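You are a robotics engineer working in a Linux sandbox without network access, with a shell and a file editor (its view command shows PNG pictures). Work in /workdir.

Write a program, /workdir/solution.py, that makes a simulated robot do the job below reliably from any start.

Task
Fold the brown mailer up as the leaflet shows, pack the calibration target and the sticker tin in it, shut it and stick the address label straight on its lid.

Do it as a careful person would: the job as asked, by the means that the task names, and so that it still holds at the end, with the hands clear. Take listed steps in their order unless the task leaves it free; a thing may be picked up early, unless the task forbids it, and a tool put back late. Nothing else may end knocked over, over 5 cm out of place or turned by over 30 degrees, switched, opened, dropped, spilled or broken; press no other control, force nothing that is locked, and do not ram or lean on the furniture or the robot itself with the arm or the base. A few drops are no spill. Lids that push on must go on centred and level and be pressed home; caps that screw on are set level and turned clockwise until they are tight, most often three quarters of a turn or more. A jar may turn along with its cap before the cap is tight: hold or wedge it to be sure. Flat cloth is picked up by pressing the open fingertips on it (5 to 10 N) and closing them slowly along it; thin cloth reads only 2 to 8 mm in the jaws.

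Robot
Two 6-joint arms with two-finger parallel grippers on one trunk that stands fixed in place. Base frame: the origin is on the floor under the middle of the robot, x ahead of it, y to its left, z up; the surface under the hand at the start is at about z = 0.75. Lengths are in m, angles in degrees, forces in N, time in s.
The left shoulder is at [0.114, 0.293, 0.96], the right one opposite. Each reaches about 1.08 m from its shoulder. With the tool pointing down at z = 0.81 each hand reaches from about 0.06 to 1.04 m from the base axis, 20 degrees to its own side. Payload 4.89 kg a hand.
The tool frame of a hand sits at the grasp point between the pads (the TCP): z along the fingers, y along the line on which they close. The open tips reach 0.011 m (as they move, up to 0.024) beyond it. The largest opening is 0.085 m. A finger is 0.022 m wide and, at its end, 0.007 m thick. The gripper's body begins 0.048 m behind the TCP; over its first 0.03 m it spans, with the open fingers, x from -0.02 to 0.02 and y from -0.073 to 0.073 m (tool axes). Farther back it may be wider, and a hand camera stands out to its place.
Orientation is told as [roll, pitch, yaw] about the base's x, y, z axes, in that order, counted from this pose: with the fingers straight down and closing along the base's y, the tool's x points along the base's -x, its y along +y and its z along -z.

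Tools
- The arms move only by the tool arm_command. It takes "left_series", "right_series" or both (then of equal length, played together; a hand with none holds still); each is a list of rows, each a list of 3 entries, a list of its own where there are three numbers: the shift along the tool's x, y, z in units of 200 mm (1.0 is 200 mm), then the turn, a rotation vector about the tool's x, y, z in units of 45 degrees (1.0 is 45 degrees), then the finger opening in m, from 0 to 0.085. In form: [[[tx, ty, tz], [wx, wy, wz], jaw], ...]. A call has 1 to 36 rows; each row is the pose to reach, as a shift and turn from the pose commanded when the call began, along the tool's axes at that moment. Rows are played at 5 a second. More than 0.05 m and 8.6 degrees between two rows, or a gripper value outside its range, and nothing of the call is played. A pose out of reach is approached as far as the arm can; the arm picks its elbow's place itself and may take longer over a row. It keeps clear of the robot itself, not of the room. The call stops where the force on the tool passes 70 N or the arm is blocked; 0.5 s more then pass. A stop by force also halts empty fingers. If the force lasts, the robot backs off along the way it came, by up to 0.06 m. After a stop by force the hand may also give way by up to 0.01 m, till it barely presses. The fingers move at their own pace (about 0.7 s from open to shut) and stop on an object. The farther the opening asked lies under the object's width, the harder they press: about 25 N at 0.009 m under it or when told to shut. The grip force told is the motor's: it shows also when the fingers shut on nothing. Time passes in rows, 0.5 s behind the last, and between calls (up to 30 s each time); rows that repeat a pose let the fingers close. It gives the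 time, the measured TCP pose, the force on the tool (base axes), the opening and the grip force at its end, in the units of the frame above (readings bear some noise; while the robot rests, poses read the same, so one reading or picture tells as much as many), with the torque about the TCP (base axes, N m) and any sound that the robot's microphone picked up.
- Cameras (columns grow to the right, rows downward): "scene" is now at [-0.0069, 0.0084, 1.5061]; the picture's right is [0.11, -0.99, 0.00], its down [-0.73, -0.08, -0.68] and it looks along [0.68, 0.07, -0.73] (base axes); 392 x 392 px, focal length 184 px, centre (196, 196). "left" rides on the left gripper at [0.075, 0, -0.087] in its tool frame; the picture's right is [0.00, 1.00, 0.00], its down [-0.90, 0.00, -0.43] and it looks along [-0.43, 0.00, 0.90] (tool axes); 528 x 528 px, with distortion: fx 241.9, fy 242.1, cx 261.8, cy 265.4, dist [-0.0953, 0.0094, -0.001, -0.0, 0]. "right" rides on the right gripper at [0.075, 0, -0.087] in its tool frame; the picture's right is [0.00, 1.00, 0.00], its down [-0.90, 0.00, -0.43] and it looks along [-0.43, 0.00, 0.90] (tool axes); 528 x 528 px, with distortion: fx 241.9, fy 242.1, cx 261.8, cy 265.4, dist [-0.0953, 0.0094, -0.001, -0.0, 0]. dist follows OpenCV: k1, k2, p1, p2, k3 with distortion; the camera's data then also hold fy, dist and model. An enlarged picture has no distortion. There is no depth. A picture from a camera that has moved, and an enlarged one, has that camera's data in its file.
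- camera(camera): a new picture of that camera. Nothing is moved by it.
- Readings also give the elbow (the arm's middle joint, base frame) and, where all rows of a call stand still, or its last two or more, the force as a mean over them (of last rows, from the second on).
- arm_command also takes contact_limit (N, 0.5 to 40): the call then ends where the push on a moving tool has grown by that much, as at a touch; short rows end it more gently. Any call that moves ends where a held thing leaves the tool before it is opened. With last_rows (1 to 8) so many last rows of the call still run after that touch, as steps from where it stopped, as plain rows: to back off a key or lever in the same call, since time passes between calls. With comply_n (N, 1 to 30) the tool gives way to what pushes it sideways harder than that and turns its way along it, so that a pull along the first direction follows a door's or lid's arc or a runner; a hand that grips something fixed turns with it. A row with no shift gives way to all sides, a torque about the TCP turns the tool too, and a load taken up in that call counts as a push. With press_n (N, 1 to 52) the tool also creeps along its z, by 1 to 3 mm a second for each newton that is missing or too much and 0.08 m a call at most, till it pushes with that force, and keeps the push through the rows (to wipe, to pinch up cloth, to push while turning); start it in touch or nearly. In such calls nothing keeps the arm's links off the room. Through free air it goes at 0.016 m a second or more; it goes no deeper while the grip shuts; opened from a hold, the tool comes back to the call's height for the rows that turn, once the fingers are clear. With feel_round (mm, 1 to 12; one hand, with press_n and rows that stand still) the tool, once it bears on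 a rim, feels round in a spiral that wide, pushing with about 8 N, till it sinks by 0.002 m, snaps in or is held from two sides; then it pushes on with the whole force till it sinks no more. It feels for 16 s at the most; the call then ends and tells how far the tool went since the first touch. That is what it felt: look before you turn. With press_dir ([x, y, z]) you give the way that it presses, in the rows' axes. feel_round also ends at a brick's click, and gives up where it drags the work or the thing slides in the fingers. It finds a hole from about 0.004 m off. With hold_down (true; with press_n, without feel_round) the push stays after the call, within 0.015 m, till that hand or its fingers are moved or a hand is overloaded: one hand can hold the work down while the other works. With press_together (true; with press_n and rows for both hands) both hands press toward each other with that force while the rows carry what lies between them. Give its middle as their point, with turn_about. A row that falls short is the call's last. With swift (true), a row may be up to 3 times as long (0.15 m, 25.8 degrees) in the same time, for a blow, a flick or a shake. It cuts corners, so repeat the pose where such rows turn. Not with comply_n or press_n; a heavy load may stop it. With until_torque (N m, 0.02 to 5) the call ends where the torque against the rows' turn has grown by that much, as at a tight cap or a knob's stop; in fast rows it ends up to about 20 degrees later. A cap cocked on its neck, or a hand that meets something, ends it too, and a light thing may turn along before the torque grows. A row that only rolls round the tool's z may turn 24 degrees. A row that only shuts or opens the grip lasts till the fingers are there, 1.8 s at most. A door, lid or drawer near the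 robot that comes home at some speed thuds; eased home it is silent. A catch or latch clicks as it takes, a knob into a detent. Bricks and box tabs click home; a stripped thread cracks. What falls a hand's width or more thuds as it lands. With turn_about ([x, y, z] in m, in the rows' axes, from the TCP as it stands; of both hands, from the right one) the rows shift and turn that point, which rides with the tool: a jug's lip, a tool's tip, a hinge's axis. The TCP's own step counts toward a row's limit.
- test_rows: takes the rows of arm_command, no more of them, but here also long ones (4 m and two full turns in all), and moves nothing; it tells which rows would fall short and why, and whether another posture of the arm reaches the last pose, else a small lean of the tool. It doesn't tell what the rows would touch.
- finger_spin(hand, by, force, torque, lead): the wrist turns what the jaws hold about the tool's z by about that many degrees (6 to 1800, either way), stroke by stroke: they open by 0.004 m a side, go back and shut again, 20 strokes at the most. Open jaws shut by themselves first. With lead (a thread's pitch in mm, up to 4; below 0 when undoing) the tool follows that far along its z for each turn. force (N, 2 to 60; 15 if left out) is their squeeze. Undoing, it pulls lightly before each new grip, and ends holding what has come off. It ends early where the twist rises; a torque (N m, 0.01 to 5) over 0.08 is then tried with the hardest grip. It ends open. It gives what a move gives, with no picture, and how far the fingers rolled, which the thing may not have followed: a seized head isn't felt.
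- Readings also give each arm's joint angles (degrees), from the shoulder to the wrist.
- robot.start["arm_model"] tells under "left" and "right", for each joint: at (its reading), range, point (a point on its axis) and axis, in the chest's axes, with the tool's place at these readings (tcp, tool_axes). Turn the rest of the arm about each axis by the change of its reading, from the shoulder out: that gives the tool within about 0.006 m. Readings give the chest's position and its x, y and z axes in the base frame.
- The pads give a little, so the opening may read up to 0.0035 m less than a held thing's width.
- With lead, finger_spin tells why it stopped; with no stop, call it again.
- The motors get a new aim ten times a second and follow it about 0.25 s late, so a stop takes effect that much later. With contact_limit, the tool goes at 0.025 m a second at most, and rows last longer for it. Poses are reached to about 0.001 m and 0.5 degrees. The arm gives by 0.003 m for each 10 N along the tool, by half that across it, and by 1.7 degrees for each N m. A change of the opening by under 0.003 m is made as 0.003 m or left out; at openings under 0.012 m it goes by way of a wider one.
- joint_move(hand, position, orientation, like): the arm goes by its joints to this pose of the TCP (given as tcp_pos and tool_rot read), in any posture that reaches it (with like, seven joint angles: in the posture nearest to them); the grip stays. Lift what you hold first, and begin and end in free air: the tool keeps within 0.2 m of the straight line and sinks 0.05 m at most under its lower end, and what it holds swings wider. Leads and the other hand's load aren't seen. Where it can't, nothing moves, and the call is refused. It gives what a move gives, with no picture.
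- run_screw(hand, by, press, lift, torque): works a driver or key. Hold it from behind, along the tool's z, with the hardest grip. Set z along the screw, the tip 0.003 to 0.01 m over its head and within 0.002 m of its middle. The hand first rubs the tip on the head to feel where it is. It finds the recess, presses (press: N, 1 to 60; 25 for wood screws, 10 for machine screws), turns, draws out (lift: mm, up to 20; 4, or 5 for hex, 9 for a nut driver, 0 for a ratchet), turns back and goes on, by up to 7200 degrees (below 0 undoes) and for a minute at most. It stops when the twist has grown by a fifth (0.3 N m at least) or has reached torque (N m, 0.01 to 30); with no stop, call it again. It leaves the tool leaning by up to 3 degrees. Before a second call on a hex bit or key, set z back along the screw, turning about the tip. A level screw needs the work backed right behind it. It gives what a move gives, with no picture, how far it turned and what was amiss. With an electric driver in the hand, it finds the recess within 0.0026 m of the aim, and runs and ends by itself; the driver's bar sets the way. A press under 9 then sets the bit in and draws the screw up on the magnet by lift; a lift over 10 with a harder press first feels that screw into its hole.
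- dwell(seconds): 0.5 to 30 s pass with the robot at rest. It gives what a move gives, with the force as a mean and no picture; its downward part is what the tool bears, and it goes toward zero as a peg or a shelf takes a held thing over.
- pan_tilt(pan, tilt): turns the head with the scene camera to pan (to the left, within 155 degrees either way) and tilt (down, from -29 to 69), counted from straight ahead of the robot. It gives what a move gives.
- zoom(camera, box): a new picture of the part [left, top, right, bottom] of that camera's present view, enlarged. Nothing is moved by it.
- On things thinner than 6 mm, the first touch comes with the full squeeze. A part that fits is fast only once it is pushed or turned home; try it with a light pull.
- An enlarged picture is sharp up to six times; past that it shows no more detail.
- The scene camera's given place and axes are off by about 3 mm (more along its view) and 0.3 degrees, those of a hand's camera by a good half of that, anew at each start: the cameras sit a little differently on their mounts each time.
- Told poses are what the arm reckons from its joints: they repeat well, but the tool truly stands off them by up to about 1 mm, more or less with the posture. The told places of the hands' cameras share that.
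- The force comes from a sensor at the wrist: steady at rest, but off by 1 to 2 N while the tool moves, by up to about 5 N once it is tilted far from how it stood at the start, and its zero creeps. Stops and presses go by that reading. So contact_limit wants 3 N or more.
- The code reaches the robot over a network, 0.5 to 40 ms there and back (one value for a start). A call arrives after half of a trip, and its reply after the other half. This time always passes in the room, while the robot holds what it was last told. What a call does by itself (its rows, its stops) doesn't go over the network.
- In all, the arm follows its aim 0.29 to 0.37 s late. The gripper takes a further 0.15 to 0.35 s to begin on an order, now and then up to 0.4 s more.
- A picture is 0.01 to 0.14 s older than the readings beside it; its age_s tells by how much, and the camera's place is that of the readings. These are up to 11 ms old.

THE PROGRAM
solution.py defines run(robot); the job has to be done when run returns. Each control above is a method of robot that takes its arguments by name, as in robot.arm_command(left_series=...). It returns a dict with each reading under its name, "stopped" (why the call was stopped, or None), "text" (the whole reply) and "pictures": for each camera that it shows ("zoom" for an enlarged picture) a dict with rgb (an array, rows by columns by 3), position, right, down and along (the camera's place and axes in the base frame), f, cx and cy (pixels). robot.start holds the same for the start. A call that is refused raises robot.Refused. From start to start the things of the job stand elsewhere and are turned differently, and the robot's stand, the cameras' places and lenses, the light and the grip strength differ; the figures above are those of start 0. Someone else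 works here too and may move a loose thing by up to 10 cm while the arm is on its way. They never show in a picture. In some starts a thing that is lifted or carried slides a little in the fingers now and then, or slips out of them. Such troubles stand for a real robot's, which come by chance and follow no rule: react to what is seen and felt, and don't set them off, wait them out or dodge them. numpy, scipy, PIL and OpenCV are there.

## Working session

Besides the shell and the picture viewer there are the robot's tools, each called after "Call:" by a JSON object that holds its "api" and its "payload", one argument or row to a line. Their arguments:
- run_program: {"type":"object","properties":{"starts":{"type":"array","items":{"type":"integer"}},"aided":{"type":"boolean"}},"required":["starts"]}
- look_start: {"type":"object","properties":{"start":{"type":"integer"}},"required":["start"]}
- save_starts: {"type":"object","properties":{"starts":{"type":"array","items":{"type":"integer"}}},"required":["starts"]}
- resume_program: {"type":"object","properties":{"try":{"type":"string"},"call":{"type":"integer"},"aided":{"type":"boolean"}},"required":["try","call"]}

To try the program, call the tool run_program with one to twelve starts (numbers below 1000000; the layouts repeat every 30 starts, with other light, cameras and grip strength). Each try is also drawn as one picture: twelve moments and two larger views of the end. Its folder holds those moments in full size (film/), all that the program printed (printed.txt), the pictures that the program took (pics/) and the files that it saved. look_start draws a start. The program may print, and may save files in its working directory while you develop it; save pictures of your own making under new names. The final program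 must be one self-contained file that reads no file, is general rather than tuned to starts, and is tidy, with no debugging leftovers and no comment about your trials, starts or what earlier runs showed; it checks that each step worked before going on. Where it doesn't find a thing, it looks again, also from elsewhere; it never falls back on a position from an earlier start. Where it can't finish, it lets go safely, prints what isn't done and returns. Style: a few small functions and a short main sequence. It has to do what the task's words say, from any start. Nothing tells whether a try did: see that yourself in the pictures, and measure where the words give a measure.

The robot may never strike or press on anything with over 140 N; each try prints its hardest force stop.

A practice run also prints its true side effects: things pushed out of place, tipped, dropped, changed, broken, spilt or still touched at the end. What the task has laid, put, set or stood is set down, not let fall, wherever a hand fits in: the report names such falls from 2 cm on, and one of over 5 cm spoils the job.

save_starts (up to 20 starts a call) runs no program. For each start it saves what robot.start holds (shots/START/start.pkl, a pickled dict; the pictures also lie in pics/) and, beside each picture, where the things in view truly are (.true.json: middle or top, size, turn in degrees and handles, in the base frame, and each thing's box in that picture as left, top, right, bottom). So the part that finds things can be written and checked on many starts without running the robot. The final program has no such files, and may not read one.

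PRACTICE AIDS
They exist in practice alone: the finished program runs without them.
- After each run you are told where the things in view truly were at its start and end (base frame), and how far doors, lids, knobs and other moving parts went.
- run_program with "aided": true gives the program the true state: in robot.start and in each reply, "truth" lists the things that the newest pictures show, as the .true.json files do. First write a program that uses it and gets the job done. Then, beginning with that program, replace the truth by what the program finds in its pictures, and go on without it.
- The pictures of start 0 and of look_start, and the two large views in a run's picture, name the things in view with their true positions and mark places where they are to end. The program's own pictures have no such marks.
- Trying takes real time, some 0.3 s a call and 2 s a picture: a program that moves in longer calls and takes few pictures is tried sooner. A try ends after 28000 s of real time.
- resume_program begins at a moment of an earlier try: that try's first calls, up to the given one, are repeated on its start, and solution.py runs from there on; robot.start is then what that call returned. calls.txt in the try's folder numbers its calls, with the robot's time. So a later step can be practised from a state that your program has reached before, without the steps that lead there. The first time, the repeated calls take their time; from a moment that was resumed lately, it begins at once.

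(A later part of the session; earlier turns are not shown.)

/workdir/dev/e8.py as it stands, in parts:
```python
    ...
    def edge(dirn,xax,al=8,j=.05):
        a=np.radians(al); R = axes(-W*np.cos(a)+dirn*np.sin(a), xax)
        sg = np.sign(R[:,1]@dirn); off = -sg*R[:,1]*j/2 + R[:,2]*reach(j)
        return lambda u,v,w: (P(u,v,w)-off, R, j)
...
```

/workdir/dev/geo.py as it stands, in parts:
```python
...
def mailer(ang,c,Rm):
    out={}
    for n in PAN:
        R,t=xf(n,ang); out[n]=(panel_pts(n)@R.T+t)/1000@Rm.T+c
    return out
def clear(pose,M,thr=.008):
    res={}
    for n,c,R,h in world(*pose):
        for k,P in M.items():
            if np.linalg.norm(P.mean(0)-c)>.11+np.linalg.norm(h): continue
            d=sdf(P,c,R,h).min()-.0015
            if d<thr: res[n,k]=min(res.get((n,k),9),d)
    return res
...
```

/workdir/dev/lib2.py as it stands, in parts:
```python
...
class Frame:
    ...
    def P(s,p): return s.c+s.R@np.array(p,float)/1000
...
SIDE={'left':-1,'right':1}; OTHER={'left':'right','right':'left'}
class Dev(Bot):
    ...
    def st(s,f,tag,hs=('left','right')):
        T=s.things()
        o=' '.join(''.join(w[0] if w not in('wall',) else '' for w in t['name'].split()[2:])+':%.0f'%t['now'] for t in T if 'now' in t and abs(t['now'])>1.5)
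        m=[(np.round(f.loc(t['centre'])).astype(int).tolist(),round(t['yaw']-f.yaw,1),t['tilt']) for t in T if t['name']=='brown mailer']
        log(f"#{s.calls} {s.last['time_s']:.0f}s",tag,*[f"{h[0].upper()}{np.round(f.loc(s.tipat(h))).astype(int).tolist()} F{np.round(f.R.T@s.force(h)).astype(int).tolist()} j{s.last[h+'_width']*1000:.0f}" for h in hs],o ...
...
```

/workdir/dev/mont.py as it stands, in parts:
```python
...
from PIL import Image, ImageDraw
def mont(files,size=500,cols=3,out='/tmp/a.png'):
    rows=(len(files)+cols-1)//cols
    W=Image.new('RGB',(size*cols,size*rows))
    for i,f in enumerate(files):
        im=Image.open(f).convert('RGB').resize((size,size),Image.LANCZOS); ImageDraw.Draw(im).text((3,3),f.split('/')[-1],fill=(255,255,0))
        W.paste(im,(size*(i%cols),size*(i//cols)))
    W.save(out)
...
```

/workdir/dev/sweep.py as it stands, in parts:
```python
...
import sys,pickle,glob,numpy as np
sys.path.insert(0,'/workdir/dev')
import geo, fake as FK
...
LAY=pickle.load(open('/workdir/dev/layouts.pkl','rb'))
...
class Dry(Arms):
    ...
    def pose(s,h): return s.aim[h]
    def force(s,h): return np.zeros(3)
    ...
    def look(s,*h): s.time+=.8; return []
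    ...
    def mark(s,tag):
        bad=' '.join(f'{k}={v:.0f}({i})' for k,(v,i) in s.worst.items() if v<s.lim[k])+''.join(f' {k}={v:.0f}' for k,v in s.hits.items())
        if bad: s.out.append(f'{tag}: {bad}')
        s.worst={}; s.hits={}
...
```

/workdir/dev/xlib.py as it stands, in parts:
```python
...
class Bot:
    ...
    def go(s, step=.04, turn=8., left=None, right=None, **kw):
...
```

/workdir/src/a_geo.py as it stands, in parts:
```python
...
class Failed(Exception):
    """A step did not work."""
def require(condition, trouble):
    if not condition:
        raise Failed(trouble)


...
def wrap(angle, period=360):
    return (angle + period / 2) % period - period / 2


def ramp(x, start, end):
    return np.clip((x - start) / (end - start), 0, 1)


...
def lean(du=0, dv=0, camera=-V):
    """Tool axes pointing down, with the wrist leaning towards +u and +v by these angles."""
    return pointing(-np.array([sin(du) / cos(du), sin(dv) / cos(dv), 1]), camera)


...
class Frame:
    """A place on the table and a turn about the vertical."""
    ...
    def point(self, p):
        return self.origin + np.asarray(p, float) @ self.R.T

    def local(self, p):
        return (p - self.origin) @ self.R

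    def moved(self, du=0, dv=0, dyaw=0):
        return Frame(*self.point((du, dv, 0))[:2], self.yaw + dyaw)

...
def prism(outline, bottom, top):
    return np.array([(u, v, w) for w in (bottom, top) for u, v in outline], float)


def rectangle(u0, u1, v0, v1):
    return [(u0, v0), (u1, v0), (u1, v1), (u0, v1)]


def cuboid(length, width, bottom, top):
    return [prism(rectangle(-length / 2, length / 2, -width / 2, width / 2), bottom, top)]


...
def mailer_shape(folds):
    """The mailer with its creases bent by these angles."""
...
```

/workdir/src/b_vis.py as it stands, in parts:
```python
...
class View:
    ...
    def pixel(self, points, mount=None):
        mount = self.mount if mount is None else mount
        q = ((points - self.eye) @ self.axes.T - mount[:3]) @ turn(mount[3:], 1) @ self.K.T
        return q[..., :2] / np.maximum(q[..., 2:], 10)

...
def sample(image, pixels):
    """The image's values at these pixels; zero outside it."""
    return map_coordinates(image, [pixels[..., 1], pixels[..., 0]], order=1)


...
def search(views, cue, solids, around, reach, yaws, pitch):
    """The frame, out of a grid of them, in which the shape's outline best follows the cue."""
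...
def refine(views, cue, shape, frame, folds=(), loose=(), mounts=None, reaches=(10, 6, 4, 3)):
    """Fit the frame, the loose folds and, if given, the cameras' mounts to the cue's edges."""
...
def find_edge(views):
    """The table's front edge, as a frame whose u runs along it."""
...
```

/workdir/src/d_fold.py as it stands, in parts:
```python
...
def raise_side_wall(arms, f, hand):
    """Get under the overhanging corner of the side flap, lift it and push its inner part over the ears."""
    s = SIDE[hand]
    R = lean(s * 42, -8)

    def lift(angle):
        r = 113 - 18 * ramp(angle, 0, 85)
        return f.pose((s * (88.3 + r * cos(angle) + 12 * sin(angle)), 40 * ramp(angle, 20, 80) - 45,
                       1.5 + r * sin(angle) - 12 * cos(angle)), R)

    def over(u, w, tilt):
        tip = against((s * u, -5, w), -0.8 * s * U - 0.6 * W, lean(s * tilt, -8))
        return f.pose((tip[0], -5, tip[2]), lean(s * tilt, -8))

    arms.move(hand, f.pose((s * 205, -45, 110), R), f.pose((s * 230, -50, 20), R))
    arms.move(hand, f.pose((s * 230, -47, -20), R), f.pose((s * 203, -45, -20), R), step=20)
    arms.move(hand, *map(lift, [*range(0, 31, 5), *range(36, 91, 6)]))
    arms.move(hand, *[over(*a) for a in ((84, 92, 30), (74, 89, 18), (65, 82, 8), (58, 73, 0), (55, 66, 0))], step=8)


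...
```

```bash
cd /workdir/src; python3 - <<'E'
s=open('d_fold.py').read()
s=s.replace("""    R = lean(s * 42, -8)

    def lift""","""    R = lean(s * 42, -8 * ramp(f.x, 420, 500))

    def lift""")
open('d_fold.py','w').write(s)
E
git mv 2>/dev/null; mv d_fold.py e_fold.py; mv e_pack.py g_shut.py
cat > d_place.py <<'E'
# ---------------------------------------------------------------- finding things

Block = namedtuple('Block', 'frame length width height')
Bench = namedtuple('Bench', 'edge board feeder')


def clearance(points, blocks):
    """How far each point is from the nearest block; negative inside one."""
    gaps = []
    for frame, length, width, height in blocks:
        beyond = np.abs(frame.local(points)) - (length / 2, width / 2, 0)
        beyond[..., 2] = np.where(points[..., 2] > TABLE, beyond[..., 2] - height, -1e3)
        gaps.append(np.linalg.norm(np.maximum(beyond, 0), axis=-1) + np.minimum(beyond.max(axis=-1), 0))
    return np.min(gaps, axis=0)


def obstacles(bench):
    """The board, the things on it, the feeder and its label."""
    return [Block(bench.board, 150, 190, 8), Block(bench.board, 100, 150, 25), Block(bench.feeder, 120, 118, 75),
            Block(bench.feeder.moved(0, -61), 72, 46, 76)]


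def apart(a, b):
    """How far two frames differ, with a degree counted as 2 mm."""
    return max(np.hypot(a.x - b.x, a.y - b.y), 2 * abs(wrap(a.yaw - b.yaw)))


def locate(views, cue, solids, near, reach, yaws, pitch):
    return refine(views, cue, lambda _: solids, search(views, cue, solids, near, reach, yaws, pitch))


def find_feeder(views, near, reach):
    """The feeder, turned so that its label sticks out towards -v; None if it is not seen."""
    seen = locate(views, dark_cue, cuboid(120, 118, 0, 75), near, reach, range(0, 90, 9), 12)
    sides = [seen.frame.moved(dyaw=90 * k) for k in range(4)]
    patch = prism(rectangle(-25, 25, -50, -43), 75, 75)
    light = [sum(sample(view.rgb[..., 1] * view.clear, view.pixel(side.point(patch))).mean() for view in views)
             for side in sides]
    return sides[np.argmax(light)] if seen.support > 0.3 else None


def survey(arms):
    """Find the table's edge, the board, the feeder and the flat mailer, and calibrate the hand cameras on it."""
    middle = Frame(660, 60, -90)
    for v, w in ((0, 370), (70, 420), (-70, 330)):
        arms.go({hand: [middle.pose((s * 200, v, w), lean())] for hand, s in SIDE.items()})
        views = arms.look(*SIDE)
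        blank = locate(views, card_cue, mailer_shape({}), middle, 210, range(0, 360, 6), 14)
        board = locate(views, board_cue, cuboid(150, 190, 0, 8), middle.moved(-330, 30), 200, range(0, 180, 9), 14)
        feeder = find_feeder(views, middle.moved(330, 10), 190)
        if blank.support < 0.6 or board.support < 0.5 or not feeder:
            continue
        over = Frame(*blank.frame.point((0, 50, 0))[:2], -90)
        arms.go({hand: [over.pose((s * 115, 0, 300), lean(camera=s * U))] for hand, s in SIDE.items()})
        both, mounts = views + arms.look(*SIDE), dict(arms.mounts)
        blank = refine(both, card_cue, mailer_shape, blank.frame, mounts=mounts)
        if blank.support > 0.7:
            arms.mounts = mounts
            for view in views:
                view.mount = mounts[view.name]
            return Bench(find_edge(views), board.frame, feeder), blank.frame
    raise Failed('the mailer, the kitting board or the label feeder is not in sight')


def sight_mailer(views, near, folds):
    loose = [name for name in ('front', 'back', 'lid') if name in folds]
    seen = refine(views, card_cue, mailer_shape, near, folds, loose)
    if seen.support < 0.7:
        found = search(views, card_cue, mailer_shape(folds), near, 120, near.yaw + np.arange(-42, 43, 6), 8)
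        seen = max(seen, refine(views, card_cue, mailer_shape, found, folds, loose), key=lambda s: s.support)
    return seen


def find_mailer(arms, near, folds, hands=tuple(SIDE)):
    """Look at the mailer from above with these hands; it must show about these folds."""
    over = Frame(near.x, near.y, -90)
    for v, w in ((20, 240), (-10, 330)):
        arms.go({hand: [over.pose((SIDE[hand] * 135, v, w), lean())] for hand in hands})
        seen = sight_mailer(arms.look(*hands), near, folds)
        if seen.support > 0.55:
            return seen
    raise Failed('the mailer is not in sight, or not folded as it should be by now')


# ---------------------------------------------------------------- sliding the flat mailer to the table's edge

def rim_points(solids, count):
    """Points along the lower and upper rims of prisms."""
    rims = [rim for solid in solids for rim in np.split(solid, 2)]
    return np.vstack([np.linspace(rim, np.roll(rim, 1, axis=0), count, endpoint=False).reshape(-1, 3) for rim in rims])


BLANK_RIM = rim_points([solid for name, solid in zip(PANELS, mailer_shape({})) if name not in ('base', 'back')], 4)
BLANK_RIM = BLANK_RIM[BLANK_RIM[:, 2] == 0]
HAND_ROOM = np.vstack([np.linspace((s * 150, 70, 10), (s * u, v, w), 12) for s in (-1, 1)
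                       for u, v, w in ((270, 50, 28), (290, 20, 85), (270, 75, 70))]
                      + [np.linspace((-150, 200, 55), (-280, 200, 70), 8)])


def choose_station(bench):
    """The place for folding: the front wall overhangs the edge, with room for the flaps and the hands."""
    def merit(f):
        room = clearance(f.point(np.vstack([BLANK_RIM, HAND_ROOM])), obstacles(bench)).min()
        return min(room, 25) - abs(f.y - 60) / 25

    return max((bench.edge.moved(u, 24) for u in range(-220, 121, 5)), key=merit)


def plan_slide(start, goal, bench):
    """Frames that take the flat mailer to the goal, past the obstacles; the last stretch runs straight in."""
    near, swing = goal.moved(0, 25), wrap(goal.yaw - start.yaw)
    count = int(max(np.hypot(near.x - start.x, near.y - start.y) / 10, abs(swing) / 3.5)) + 4
    straight = np.linspace((start.x, start.y, start.yaw), (near.x, near.y, start.yaw + swing), count + 1)

    def course(x):
        return np.vstack([straight[0], straight[1:-1] + x.reshape(-1, 3), straight[-1]])

    def costs(x):
        way = course(x)
        frames = [Frame(*place) for place in way[1:-1]]
        rim = np.array([f.point(BLANK_RIM) for f in frames])
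        depth = bench.edge.local(np.array([f.origin for f in frames]))[:, 1]
        pinch = np.maximum(15 - clearance(rim, obstacles(bench)), 0)
        return np.concatenate([(np.diff(way, axis=0) * (1, 1, 2.5)).ravel(), 2 * np.linalg.norm(pinch, axis=1),
                               0.3 * np.maximum(165 * ramp(np.abs(way[1:-1, 2] - way[-1, 2]), 10, 70) - depth, 0),
                               np.maximum(bench.edge.local(rim)[..., 1].max(axis=1) - 460, 0)])

    way = course(least_squares(costs, np.zeros(3 * count - 3), max_nfev=25).x)
    return [Frame(*place) for place in way] + [goal.moved(0, v) for v in (15, 5, -4)]


def cage_pose(f, hand, cage, gap, w):
    """A fingertip in the corner between an ear and a side flap; two opposite corners cage the mailer."""
    swap, diagonal = cage
    s = SIDE[hand] * swap
    return f.pose((s * (138.5 + gap), s * diagonal * (63.7 + gap), w), lean(camera=-swap * V))


def cage_span(way, cage, bench):
    """For how many frames of the way this cage keeps the arms uncrossed and the fingers clear."""
    tips = np.array([[cage_pose(f, hand, cage, 8, 0).p * (1, 1, 0) + TABLE * W for hand in SIDE] for f in way])
    depth = bench.edge.local(tips)[..., 1]
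    board, _, *feeder = obstacles(bench)
    fine = ((tips[:, 0, 1] - tips[:, 1, 1] > 125)
            & (clearance(tips, [board]) > 22).all(axis=1) & (clearance(tips, feeder) > 55).all(axis=1)
            & ((np.minimum.accumulate(depth) > -5) | (depth < np.minimum.accumulate(depth) + 3) | (depth < -22)).all(axis=1))
    return np.argmin([*fine, False])


def slide_blank(arms, way, cage):
    """Take the flat mailer along the way; False if the fingers came down on it instead of beside it."""
    def both(*places):
        return {hand: [cage_pose(f, hand, cage, gap, w) for f, gap, w in places] for hand in SIDE}

    arms.go(both((way[0], 8, 100), (way[0], 8, 25)))
    free = {hand: arms.force(hand)[2] for hand in SIDE}
    arms.go(both((way[0], 8, 6), (way[0], 8, -2)), step=5)
    if max(arms.force(hand)[2] - free[hand] for hand in SIDE) > 14:
        arms.go(both((way[0], 8, 150)))
        return way[0]
    arms.go(both((way[0], 4, -2), *[(f, 1, -2) for f in way + way[-1:] * 2]), step=15)
    arms.go(both((way[-1], 5, 3), (way[-1], 6, 150)))
    return way[-1]


def at_station(f, station):
    u, v, _ = station.local(f.origin)
    return abs(u) < 12 and -7 < v < 6 and abs(wrap(f.yaw - station.yaw)) < 2.5


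def bring_to_station(arms, blank, station, bench):
    for _ in range(8):
        if at_station(blank, station):
            return blank
        way = plan_slide(blank, station, bench)
        span, cage = max((cage_span(way, (a, b), bench), (a, b)) for a in (-1, 1) for b in (-1, 1))
        require(span > 2, 'there is no room for the fingers beside the flat mailer')
        arms.go({hand: [cage_pose(blank, hand, cage, 8, 200)] for hand in SIDE})
        seen = sight_mailer(arms.look(*SIDE), blank, {})
        if seen.support > 0.55 and apart(seen.frame, blank) < 4:
            blank = slide_blank(arms, way[:span], cage)
        blank = find_mailer(arms, blank, {}).frame
    raise Failed("the flat mailer does not get to the table's edge")


E
cat > /tmp/t.py <<'E'
import sys; sys.path.insert(0,"/workdir/dev")
from sweep import *
import time
from PIL import Image
im=np.full((4*420,5*400,3),255,np.uint8)
for s in range(20):
    d=LAY[s]; b=Bench(Frame(d['edge'],0,-90),Frame(*d['board']),Frame(*d['feeder'])); st=choose_station(b); blank=Frame(*d['mailer'])
    a=Dry(d['edge'],b.feeder,b.board); a.go({hand:[Frame(660,60,-90).pose((k*200,0,370),lean())] for hand,k in SIDE.items()})
    over=Frame(*blank.point((0,50,0))[:2],-90); a.go({hand:[over.pose((k*115,0,300),lean(camera=k*U))] for hand,k in SIDE.items()}); a.mark('survey')
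    o=f'{s} y={st.y:.0f} room %.0f/%.0f'%tuple(clearance(st.point(P),obstacles(b)).min() for P in (BLANK_RIM,HAND_ROOM))
    ox,oy=400*(s%5),420*(s//5); px=lambda P:np.c_[ox+200-(P[:,1]-50)*.36,oy+330-(P[:,0]-300)*.36].astype(np.int32)
    cv2.polylines(im,[px(np.array([[d['edge'],-500],[d['edge'],600]]))],False,(0,0,0))
    for bl in obstacles(b): cv2.polylines(im,[px(bl.frame.point(cuboid(bl.length,bl.width,0,0)[0][:4]))],True,(0,0,200))
    for k in range(4):
        t0=time.time(); way=plan_slide(blank,st,b); spans=[(cage_span(way,(p,q),b),(p,q)) for p in (-1,1) for q in (-1,1)]; span,cage=max(spans)
        o+=f' | {span}/{len(way)} {cage} clr %.0f t%.1f'%(min(clearance(f.point(BLANK_RIM),obstacles(b)).min() for f in way[1:]),time.time()-t0)
        if span<3: break
        a.go({hand:[cage_pose(blank,hand,cage,8,200)] for hand in SIDE}); blank=slide_blank(a,way[:span],cage); a.go({h:[Frame(blank.x,blank.y,-90).pose((SIDE[h]*135,20,240),lean())] for h in SIDE}); a.mark(f'slide{k}')
        for f in way[:span]:
            for q in px(f.point(BLANK_RIM)): im[q[1],q[0]]=(200,150,80)
        for h in SIDE: cv2.polylines(im,[px(np.array([cage_pose(f,h,cage,0,0).p for f in way[:span]]))],False,(255,0,0) if h=='right' else (0,160,0),2)
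        if span==len(way): break
    print(o,a.out,flush=True); cv2.putText(im,f'{s}',(ox+10,oy+60),0,.7,(0,0,0),2)
Image.fromarray(im).resize((1400,1176),Image.LANCZOS).save('/tmp/a.png')
E
time python3 /tmp/t.py
```

```text
0 y=60 room 50/56 | 25/25 (1, 1) clr 32 t0.3 []
1 y=110 room 60/20 | 33/33 (1, -1) clr 38 t0.5 ['slide0: joint=-181(l5)']
2 y=-45 room 40/25 | 21/21 (1, -1) clr 12 t3.4 ['slide0: joint=-18(l2)']
3 y=60 room 69/39 | 14/14 (1, 1) clr 38 t0.1 []
4 y=65 room 88/27 | 17/17 (1, 1) clr 42 t0.1 []
5 y=60 room 51/36 | 26/26 (1, 1) clr 14 t3.4 []
6 y=20 room 51/25 | 17/17 (1, 1) clr 44 t0.1 []
7 y=60 room 102/51 | 31/31 (1, 1) clr 65 t0.4 []
8 y=60 room 66/41 | 19/19 (1, 1) clr 66 t0.1 []
9 y=60 room 113/54 | 16/16 (1, 1) clr 75 t0.1 []
10 y=-45 room 11/1 | 17/17 (1, 1) clr 10 t0.5 []
11 y=90 room 75/23 | 22/22 (1, 1) clr 15 t1.8 []
12 y=85 room 94/25 | 25/25 (1, 1) clr 79 t0.2 []
13 y=60 room 123/46 | 28/28 (1, 1) clr 61 t0.3 []
14 y=200 room 40/30 | 18/46 (-1, 1) clr -1 t20.1 | 6/33 (1, -1) clr 11 t9.4 | 2/29 (1, -1) clr 8 t7.2 ['slide1: joint=-3(r2)']
15 y=0 room 36/20 | 18/18 (1, 1) clr 28 t0.1 []
16 y=60 room 73/43 | 34/34 (1, 1) clr 15 t4.2 ['slide0: joint=-165(r5)']
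17 y=60 room 96/43 | 17/17 (1, 1) clr 49 t0.1 []
18 y=60 room 64/18 | 23/23 (1, 1) clr 15 t1.6 ['survey: joint=-3(r2)', 'slide0: reach=-32(r) joint=-29(r2)']
19 y=60 room 108/49 | 21/21 (1, 1) clr 42 t0.2 []
real	1m3.713s
user	1m14.971s
sys	0m1.240s
```

View /tmp/a.png

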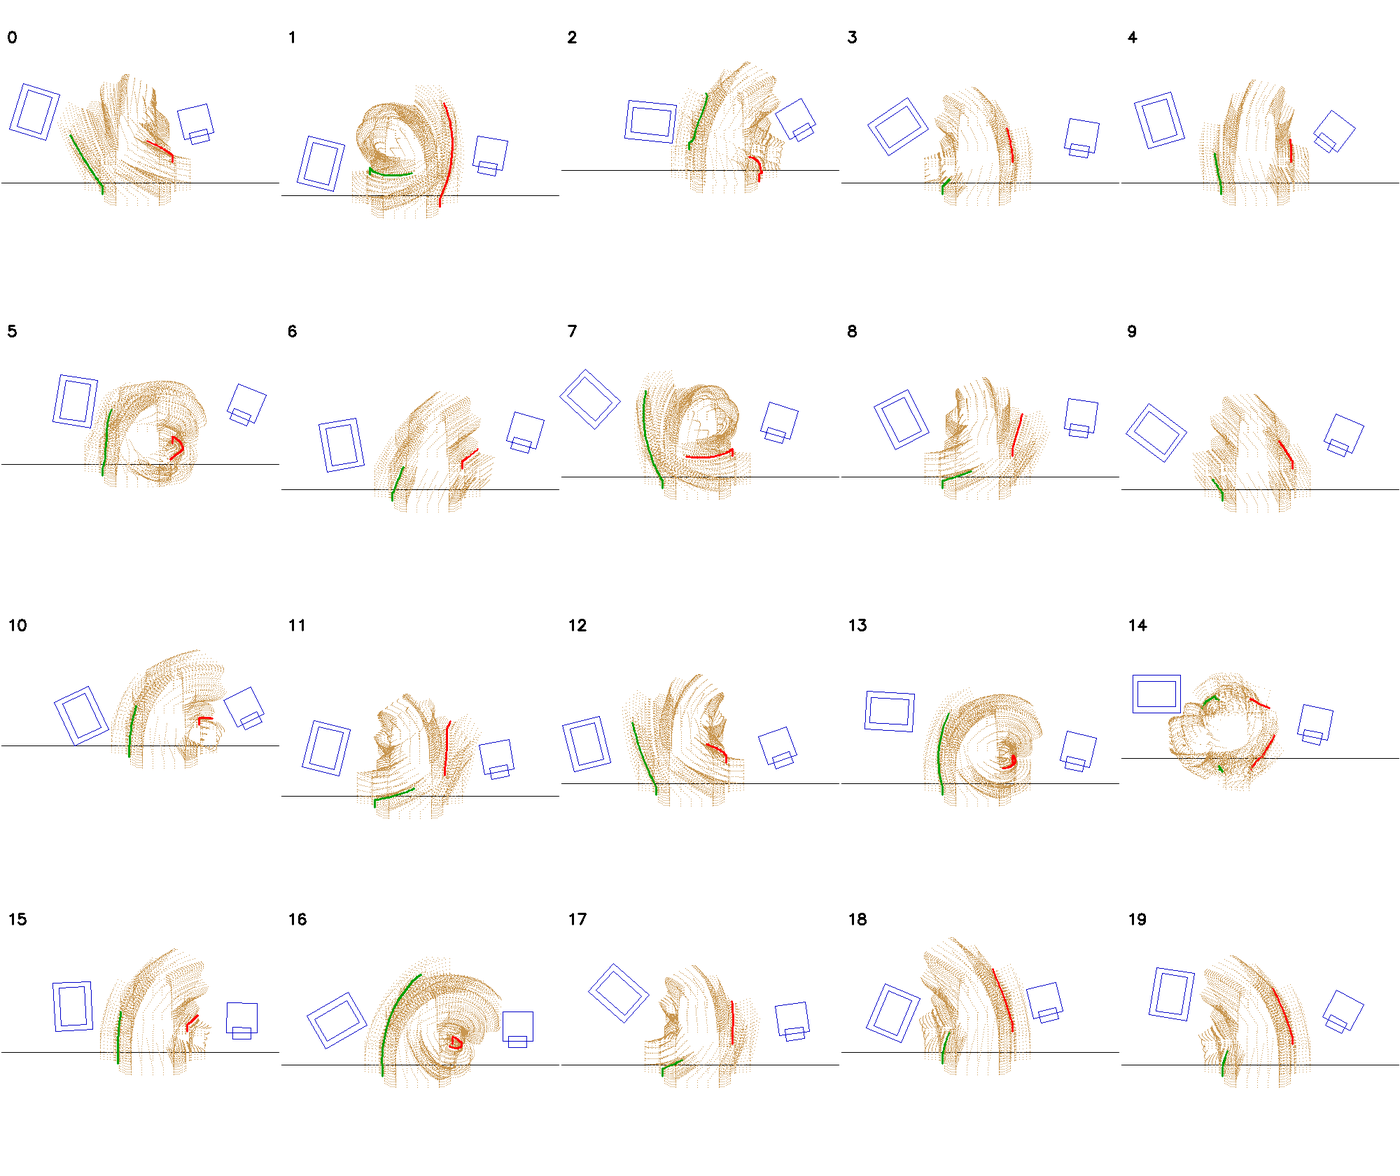

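```bash
cd /workdir; ls; ls src dev; wc -l src/*; cat src/a_geo.py
```

```text
dev
pics
runs
shots
solution.py
src
start0
dev:
chk.py
common.py
e1.py
e2.py
e3.py
e4.py
e5.py
e6.py
e7.py
e8.py
fake.py
geo.py
last.sh
layouts.pkl
layouts_raw.pkl
lg.sh
lib2.py
m1.py
m2.py
m3.py
mk.sh
mont.py
off.py
s1.py
s2.py
s3.py
sweep.py
vt.py
xlib.py

src:
a_geo.py
b_vis.py
c_arms.py
d_place.py
e_fold.py
g_shut.py
  169 src/a_geo.py
  167 src/b_vis.py
   96 src/c_arms.py
  185 src/d_place.py
  150 src/e_fold.py
   74 src/g_shut.py
  841 total
"""Fold the mailer, pack it, shut it and label it.

Lengths are in mm and angles in degrees. In the mailer's own frame u runs to the right along its
long side, v towards the lid and w up from the table.
"""
from collections import namedtuple

import cv2
import numpy as np
from scipy.ndimage import map_coordinates
from scipy.optimize import least_squares
from scipy.spatial.transform import Rotation

TABLE = 750.0
U, V, W = np.eye(3)
SIDE = {'left': -1, 'right': 1}
OTHER = {'left': 'right', 'right': 'left'}
DOWN = np.diag([-1.0, 1.0, -1.0])
TIP = np.array([(x, y, z) for a, b, z in ((11, 7, 0), (7, 12.5, -6)) for x in (-a, a) for y in (-b, b)])

Pose = namedtuple('Pose', 'p R jaw')


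class Failed(Exception):
    """A step did not work."""


def require(condition, trouble):
    if not condition:
        raise Failed(trouble)


# ---------------------------------------------------------------- geometry

def sin(angle):
    return np.sin(np.radians(angle))


def cos(angle):
    return np.cos(np.radians(angle))


def wrap(angle, period=360):
    return (angle + period / 2) % period - period / 2


def ramp(x, start, end):
    return np.clip((x - start) / (end - start), 0, 1)


def turn(axis, angle):
    return cv2.Rodrigues(np.radians(angle) * np.asarray(axis, float))[0]


def pointing(z, camera):
    """Tool axes with the fingers along z and the camera on the given side."""
    z = z / np.linalg.norm(z)
    y = np.cross(z, camera)
    y /= np.linalg.norm(y)
    return np.column_stack([np.cross(y, z), y, z])


def lean(du=0, dv=0, camera=-V):
    """Tool axes pointing down, with the wrist leaning towards +u and +v by these angles."""
    return pointing(-np.array([sin(du) / cos(du), sin(dv) / cos(dv), 1]), camera)


def finger_reach(jaw):
    """How far the fingertips stand beyond the TCP at this opening."""
    return np.sqrt(57.5 ** 2 - (jaw / 2 - 5.5) ** 2) - 33.5


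def against(point, push, R):
    """Where the middle of the shut fingertips is when their leading corner pushes on a point."""
    corners = TIP @ R.T
    lead = corners @ push
    weight = np.exp((lead - lead.max()) / 1.5)
    corner = weight @ corners / weight.sum()
    return np.asarray(point, float) - corner + push * (corner @ push - lead.max())


def shifted(pose, by, jaw=None):
    return Pose(pose.p + by, pose.R, pose.jaw if jaw is None else jaw)


class Frame:
    """A place on the table and a turn about the vertical."""

    def __init__(self, x, y, yaw):
        self.x, self.y, self.yaw = x, y, yaw
        self.origin = np.array([x, y, TABLE])
        self.R = turn(W, yaw)

    def point(self, p):
        return self.origin + np.asarray(p, float) @ self.R.T

    def local(self, p):
        return (p - self.origin) @ self.R

    def moved(self, du=0, dv=0, dyaw=0):
        return Frame(*self.point((du, dv, 0))[:2], self.yaw + dyaw)

    def pose(self, tip, R, jaw=0):
        """The pose that puts the fingertips here."""
        R = self.R @ R
        return Pose(self.point(tip) - R[:, 2] * finger_reach(jaw), R, jaw)


# ---------------------------------------------------------------- shapes, as lists of convex solids

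def prism(outline, bottom, top):
    return np.array([(u, v, w) for w in (bottom, top) for u, v in outline], float)


def rectangle(u0, u1, v0, v1):
    return [(u0, v0), (u1, v0), (u1, v1), (u0, v1)]


def cuboid(length, width, bottom, top):
    return [prism(rectangle(-length / 2, length / 2, -width / 2, width / 2), bottom, top)]


def mailer_panels():
    """For each panel: the panel it hangs on, a point on its crease, the crease's axis, its outline."""
    ear = [(85, 54), (128.5, 54), (131.5, 57), (131.5, 91), (107, 105), (85, 106.5)]
    wing = [(76.8, 112), (92, 115.5), (103, 123), (115, 137), (125, 155), (125.3, 183.5), (76.8, 201)]
    tuck = [(72.5, 209.3), (72.5, 240), (66, 254), (53, 259.5)]
    panels = {'base': (None, None, None, rectangle(-88.3, 88.3, -51.5, 51.5)),
              'front': ('base', -51.5 * V, -U, rectangle(-85, 85, -108.8, -51.5)),
              'back': ('base', 51.5 * V, U, rectangle(-85, 85, 51.5, 109.5)),
              'lid': ('back', 109.5 * V, U, rectangle(-76.8, 76.8, 109.5, 209.3)),
              'tuck': ('lid', 209.3 * V, U, tuck + [(-u, v) for u, v in tuck[::-1]])}
    sided = {'front ear': ('front', [(u, -v) for u, v in ear]), 'back ear': ('back', ear), 'wing': ('lid', wing),
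             'outer': ('base', rectangle(88.3, 146.3, -52.7, 52.7)),
             'top': ('{} outer', rectangle(146.3, 153.1, -49, 49)),
             'inner': ('{} top', [(153.1, -49), (207.8, -45.8), (207.8, 45.8), (153.1, 49)])}
    for hand, s in SIDE.items():
        for name, (parent, shape) in sided.items():
            panels[f'{hand} {name}'] = (parent.format(hand), s * shape[0][0] * U, -s * V,
                                        [(s * u, v) for u, v in shape])
    return {name: (*panel[:3], prism(panel[3], 0, 3)) for name, panel in panels.items()}


PANELS = mailer_panels()


def mailer_shape(folds):
    """The mailer with its creases bent by these angles."""
    placed, solids = {'base': (np.eye(3), np.zeros(3))}, []
    for name, (parent, crease, axis, solid) in PANELS.items():
        if parent:
            (R, t), bend, pivot = placed[parent], turn(axis, folds.get(name, 0)), crease + 1.5 * W
            placed[name] = R @ bend, t + R @ (pivot - bend @ pivot)
        solids.append(solid @ placed[name][0].T + placed[name][1])
    return solids


def checker_shape(height):
    return [prism(rectangle(8 * i - 32, 8 * i - 24, 8 * j - 20, 8 * j - 12), height, height)
            for i in range(8) for j in range(5) if (i + j) % 2 == 0]


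def gripper_shape(pose):
    gap, tip = pose.jaw / 2, finger_reach(pose.jaw)
    fingers = [np.vstack([prism(rectangle(-14, 14, s * (gap - 3), s * (gap + 16)), tip + 3, tip - 30),
                          prism(rectangle(-22, 22, s * 10, s * 78), -60, -70)]) for s in (-1, 1)]
    return [solid @ pose.R.T + pose.p for solid in fingers + cuboid(44, 60, -40, -70)]
```

```bash
cd /workdir; cat src/b_vis.py src/c_arms.py
```

```text
# ---------------------------------------------------------------- seeing

def card_cue(r, g, b):
    return ramp((r - b) / (r + b + 0.05), 0.05, 0.19)


def tin_cue(r, g, b):
    return ramp((b - g) / (b + g + 0.05), 0.12, 0.24)


def board_cue(r, g, b):
    return ramp(g, 0.8, 0.55) * ramp(b - r, -0.06, 0.0)


def dark_cue(r, g, b):
    return ramp(np.maximum(r, b), 0.75, 0.35)


def white_cue(r, g, b):
    return ramp(np.minimum(r, b), 0.45, 0.85)


class View:
    """A picture freed of distortion and colour cast, with the place of its camera."""

    def __init__(self, name, picture, mount, hands):
        self.name, self.mount = name, mount
        self.eye = np.array(picture['position']) * 1000
        self.axes = np.array([picture['right'], picture['down'], picture['along']])
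        self.K = np.array([[picture['f'], 0, picture['cx'] - 0.5],
                           [0, picture.get('fy', picture['f']), picture['cy'] - 0.5], [0, 0, 1]])
        rgb = np.dstack([picture['rgb'], np.ones(picture['rgb'].shape[:2])]).astype(np.float32)
        if 'dist' in picture:
            rgb = cv2.undistort(rgb, self.K, np.array(picture['dist'], float))
        self.size = rgb.shape[:2]
        self.clear = (rgb[..., 3] > 0.99) * (1 - self.cover([s for h in hands for s in gripper_shape(h)]))
        self.rgb = cv2.GaussianBlur(rgb[..., :3], (0, 0), 0.7)
        self.rgb /= self.table_colour()

    def pixel(self, points, mount=None):
        mount = self.mount if mount is None else mount
        q = ((points - self.eye) @ self.axes.T - mount[:3]) @ turn(mount[3:], 1) @ self.K.T
        return q[..., :2] / np.maximum(q[..., 2:], 10)

    def cover(self, solids):
        mask = np.zeros(self.size, np.uint8)
        for solid in solids:
            hull = cv2.convexHull(np.clip(self.pixel(solid) * 8, -1e5, 1e5).astype(np.int32))
            cv2.fillConvexPoly(mask, hull, 1, shift=3)
        return mask.astype(np.float32)

    def table_colour(self):
        work_area = prism(rectangle(400, 950, -500, 600), TABLE, TABLE)
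        colours = self.rgb[self.cover([work_area]) * self.clear > 0]
        require(len(colours) > 100, 'the camera does not see the table')
        low, high = np.percentile(colours[:, 2], (75, 92))
        return np.median(colours[(colours[:, 2] >= low) & (colours[:, 2] <= high)], axis=0)

    def cue(self, kind):
        return kind(*self.rgb.transpose(2, 0, 1)).astype(np.float32)

    def outline(self, solids, spacing=4):
        """Points on the silhouette, as weights on the solids' corners, and their outward normals."""
        corners = np.vstack(solids)
        pixels, unit, first, weights, normals = self.pixel(corners), np.eye(len(corners)), 0, [], []
        for solid in solids:
            hull = first + cv2.convexHull(pixels[first:first + len(solid)].astype(np.float32), returnPoints=False)[:, 0]
            first += len(solid)
            for a, b in zip(hull, np.roll(hull, -1)):
                along = pixels[b] - pixels[a]
                count = int(min(np.hypot(*along), 400) / spacing)
                for t in (np.arange(count) + 0.5) / max(count, 1):
                    weights.append(unit[a] * (1 - t) + unit[b] * t)
                    normals.append(np.array([along[1], -along[0]]) / np.hypot(*along))
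        weights, normals = np.reshape(weights, (-1, len(corners))), np.reshape(normals, (-1, 2))
        outer = sample(self.cover(solids), self.pixel(weights @ corners) + 2.5 * normals) < 0.3
        return weights[outer], normals[outer]

    def edges(self, cue, pixels, normals, reach):
        """How far along each normal the cue ends, and whether that stretch is in clear view."""
        offsets = np.arange(-reach - 1, reach + 2)
        path = pixels[:, None] + offsets[:, None] * normals[:, None]
        profile = sample(self.cue(cue), path)
        fall = np.maximum(profile[:, :-2] - profile[:, 2:], 0)
        offsets = offsets[1:-1]
        best = (fall * (1 - 0.4 * np.abs(offsets) / reach)).argmax(axis=1)
        peak = fall * (np.abs(offsets - offsets[best, None]) <= 2)
        found = peak.sum(axis=1) > 0.9
        offset = np.where(found, peak @ offsets / (peak.sum(axis=1) + 1e-9), np.nan)
        return offset, sample(self.clear, path).min(axis=1) > 0.9


def sample(image, pixels):
    """The image's values at these pixels; zero outside it."""
    return map_coordinates(image, [pixels[..., 1], pixels[..., 0]], order=1)


Sighting = namedtuple('Sighting', 'frame folds support')


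def search(views, cue, solids, around, reach, yaws, pitch):
    """The frame, out of a grid of them, in which the shape's outline best follows the cue."""
    steps = np.arange(-reach, reach + 1, pitch)
    shifts = np.array([(x, y, 0) for x in steps for y in steps])
    score = np.zeros((len(yaws), len(shifts)))
    for view in views:
        blur = max(0.5 * pitch * view.K[0, 0] / np.linalg.norm(view.eye - around.origin), 1)
        image = cv2.GaussianBlur((view.cue(cue) - 0.5) * view.clear, (0, 0), blur)
        for k, yaw in enumerate(yaws):
            placed = [Frame(around.x, around.y, yaw).point(solid) for solid in solids]
            weights, normals = view.outline(placed, spacing=max(4, 3 * blur))
            pixels = view.pixel((weights @ np.vstack(placed))[None] + shifts[:, None])
            step = 2 * blur * normals
            score[k] += (sample(image, pixels - step) - sample(image, pixels + step)).sum(axis=1) / (len(normals) + 5)
    k, best = np.unravel_index(score.argmax(), score.shape)
    return Frame(*(around.origin + shifts[best])[:2], yaws[k])


def refine(views, cue, shape, frame, folds=(), loose=(), mounts=None, reaches=(10, 6, 4, 3)):
    """Fit the frame, the loose folds and, if given, the cameras' mounts to the cue's edges."""
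    folds, cameras = dict(folds), list(mounts or ())
    first = np.array([frame.x, frame.y, frame.yaw, 0, *(folds[n] for n in loose), *np.zeros(6 * len(cameras))])
    spread = np.array([30, 30, 10, 0.5, *[8] * len(loose), *[1, 1, 1, 0.1, 0.1, 0.1] * len(cameras)])

    def solids(x):
        return [Frame(*x[:3]).point(solid) for solid in shape({**folds, **dict(zip(loose, x[4:]))})]

    def mount(x, view):
        changes = dict(zip(cameras, x[4 + len(loose):].reshape(-1, 6)))
        return view.mount + changes.get(view.name, 0)

    def misses(x):
        corners = np.vstack(solids(x))
        return np.concatenate([((view.pixel(weights @ corners, mount(x, view)) - edge) * normals).sum(axis=1) + x[3]
                               for view, weights, normals, edge in matches] + [(x - first) / spread])

    x = first
    for reach in reaches:
        matches, expected, placed = [], 0, solids(x)
        for view in views:
            weights, normals = view.outline(placed)
            pixels = view.pixel(weights @ np.vstack(placed), mount(x, view))
            offset, clear = view.edges(cue, pixels, normals, reach)
            use = clear & np.isfinite(offset)
            matches.append((view, weights[use], normals[use], (pixels + offset[:, None] * normals)[use]))
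            expected += clear.sum()
        x = least_squares(misses, x, loss='cauchy', f_scale=reach / 4, x_scale=spread, max_nfev=8).x
    support = (np.abs(misses(x)[:-len(x)]) < 1.5).sum() / (expected + 5)
    if mounts:
        mounts.update({view.name: mount(x, view) for view in views})
    return Sighting(Frame(*x[:3]), {**folds, **dict(zip(loose, x[4:]))}, support)


def find_edge(views):
    """The table's front edge, as a frame whose u runs along it."""
    xs, slopes, ys = np.arange(330, 680.0), np.arange(-8, 8, 0.2), np.arange(-400, 501, 20.0)
    score = np.zeros((len(slopes), len(xs) - 6))
    for view in views:
        for k, slope in enumerate(slopes):
            line = np.stack(np.broadcast_arrays(xs[:, None] - ys * sin(slope) / cos(slope), ys, TABLE), axis=-1)
            light, clear = (sample(image, view.pixel(line)) for image in (view.rgb[..., 1], view.clear))
            score[k] += (np.tanh((light[6:] - light[:-6]) * 2) * clear[6:] * clear[:-6]).sum(axis=1)
    k, best = np.unravel_index(score.argmax(), score.shape)
    require(score.max() > 5, "the table's edge is not in sight")
    return Frame(xs[best + 3], 0, slopes[k] - 90)


# ---------------------------------------------------------------- the robot

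class Arms:
    """Moves the hands through poses of the base frame and keeps the latest readings."""

    def __init__(self, robot):
        self.robot, self.state, self.clicks = robot, dict(robot.start), 0
        self.aim = {hand: self.pose(hand) for hand in SIDE}
        self.mounts = {hand: np.zeros(6) for hand in SIDE}

    def note(self, reply):
        self.state.update(reply)
        self.clicks += 'click' in reply['text']
        return reply

    def pose(self, hand):
        R = Rotation.from_euler('xyz', self.state[f'{hand}_tool_rot'], degrees=True).as_matrix() @ DOWN
        jaw = np.clip(self.state[f'{hand}_width'] * 1000, 0, 85)
        return Pose(np.array(self.state[f'{hand}_tcp_pos']) * 1000, R, jaw)

    def tip(self, hand):
        pose = self.pose(hand)
        return pose.p + pose.R[:, 2] * finger_reach(pose.jaw)

    def force(self, hand):
        return np.array(self.state[f'{hand}_wrist_force'])

    def wait(self, seconds):
        self.note(self.robot.dwell(seconds=seconds))

    def resync(self, hand):
        self.aim[hand] = self.pose(hand)._replace(jaw=self.aim[hand].jaw)

    def look(self, *hands):
        """Let these hands, which must be in free air, come to rest and take their pictures."""
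        self.wait(0.5)
        for hand in hands:
            self.resync(hand)
        return [View(hand, self.robot.camera(camera=hand)['pictures'][hand], self.mounts[hand],
                     [self.pose(h) for h in SIDE]) for hand in hands]

    def rows(self, hand, way, step):
        rows, last = [], self.aim[hand]
        for pose in way:
            spin = Rotation.from_matrix(last.R.T @ pose.R).as_rotvec(degrees=True)
            count = max(1, int(np.ceil(max(np.linalg.norm(pose.p - last.p) / step, np.linalg.norm(spin) / 8) - 1e-6)))
            rows += [Pose(last.p + (pose.p - last.p) * t, last.R @ turn(spin, t), pose.jaw)
                     for t in np.arange(1, count + 1) / count]
            last = pose
        return rows

    def play(self, rows, **options):
        """Play up to 36 rows; return how many are done with and whether a touch ended them."""
        for hand, poses in rows.items():
            p, R, _ = self.aim[hand]
            options[f'{hand}_series'] = [[((pose.p - p) @ R / 200).tolist(),
                                          (Rotation.from_matrix(R.T @ pose.R).as_rotvec(degrees=True) / 45).tolist(),
                                          float(pose.jaw) / 1000] for pose in poses]
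        reply = self.note(self.robot.arm_command(**options))
        stop = reply['stopped'] or ('a pose is out of reach' if 'out of reach' in reply['text'] else '')
        for hand, poses in rows.items():
            self.aim[hand] = poses[-1]
            if stop:
                self.resync(hand)
        if 'held thing' in stop:
            return max(int(reply['text'].split('stopped in row ')[1].split()[0]) - 1, 0), False
        require(not stop or 'contact_limit' in options and 'blocked' not in stop, f'the arm was stopped: {stop}')
        return len(poses), bool(stop)

    def go(self, ways, step=40, **options):
        """Take each hand through its poses; return whether a touch ended the move."""
        rows = {hand: self.rows(hand, way, step) for hand, way in ways.items()}
        count, done, touched = max(map(len, rows.values())), 0, False
        rows = {hand: poses + poses[-1:] * (count - len(poses)) for hand, poses in rows.items()}
        while done < count and not touched:
            played, touched = self.play({hand: poses[done:done + 36] for hand, poses in rows.items()}, **options)
            done += played
        return touched

    def move(self, hand, *way, **options):
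        return self.go({hand: way}, **options)

    def hold_down(self, hand, f, u, v, R, force):
        """Pin the card lying here to the table with the shut fingertips."""
        w = 3 - (TIP @ R.T)[:, 2].min()
        self.move(hand, f.pose((u, v, w + 30), R), f.pose((u, v, w + 3), R))
        self.move(hand, f.pose((u, v, w - 8), R), step=4, contact_limit=6)
        aim = self.aim[hand]
        z = aim.R[:, 2]
        self.move(hand, *[shifted(aim, -0.2 * force * z[2] * z * (1, 1, 0))] * 5,
                  press_n=force, hold_down=True, press_dir=(-aim.R[2]).tolist())
        give = aim.R @ ((0.15, 0.15, 0.3) * (self.force(hand) @ aim.R))
        self.aim[hand] = aim._replace(p=self.pose(hand).p - give)
        require(self.force(hand)[2] > force / 2, 'the hand does not pin the card')
```

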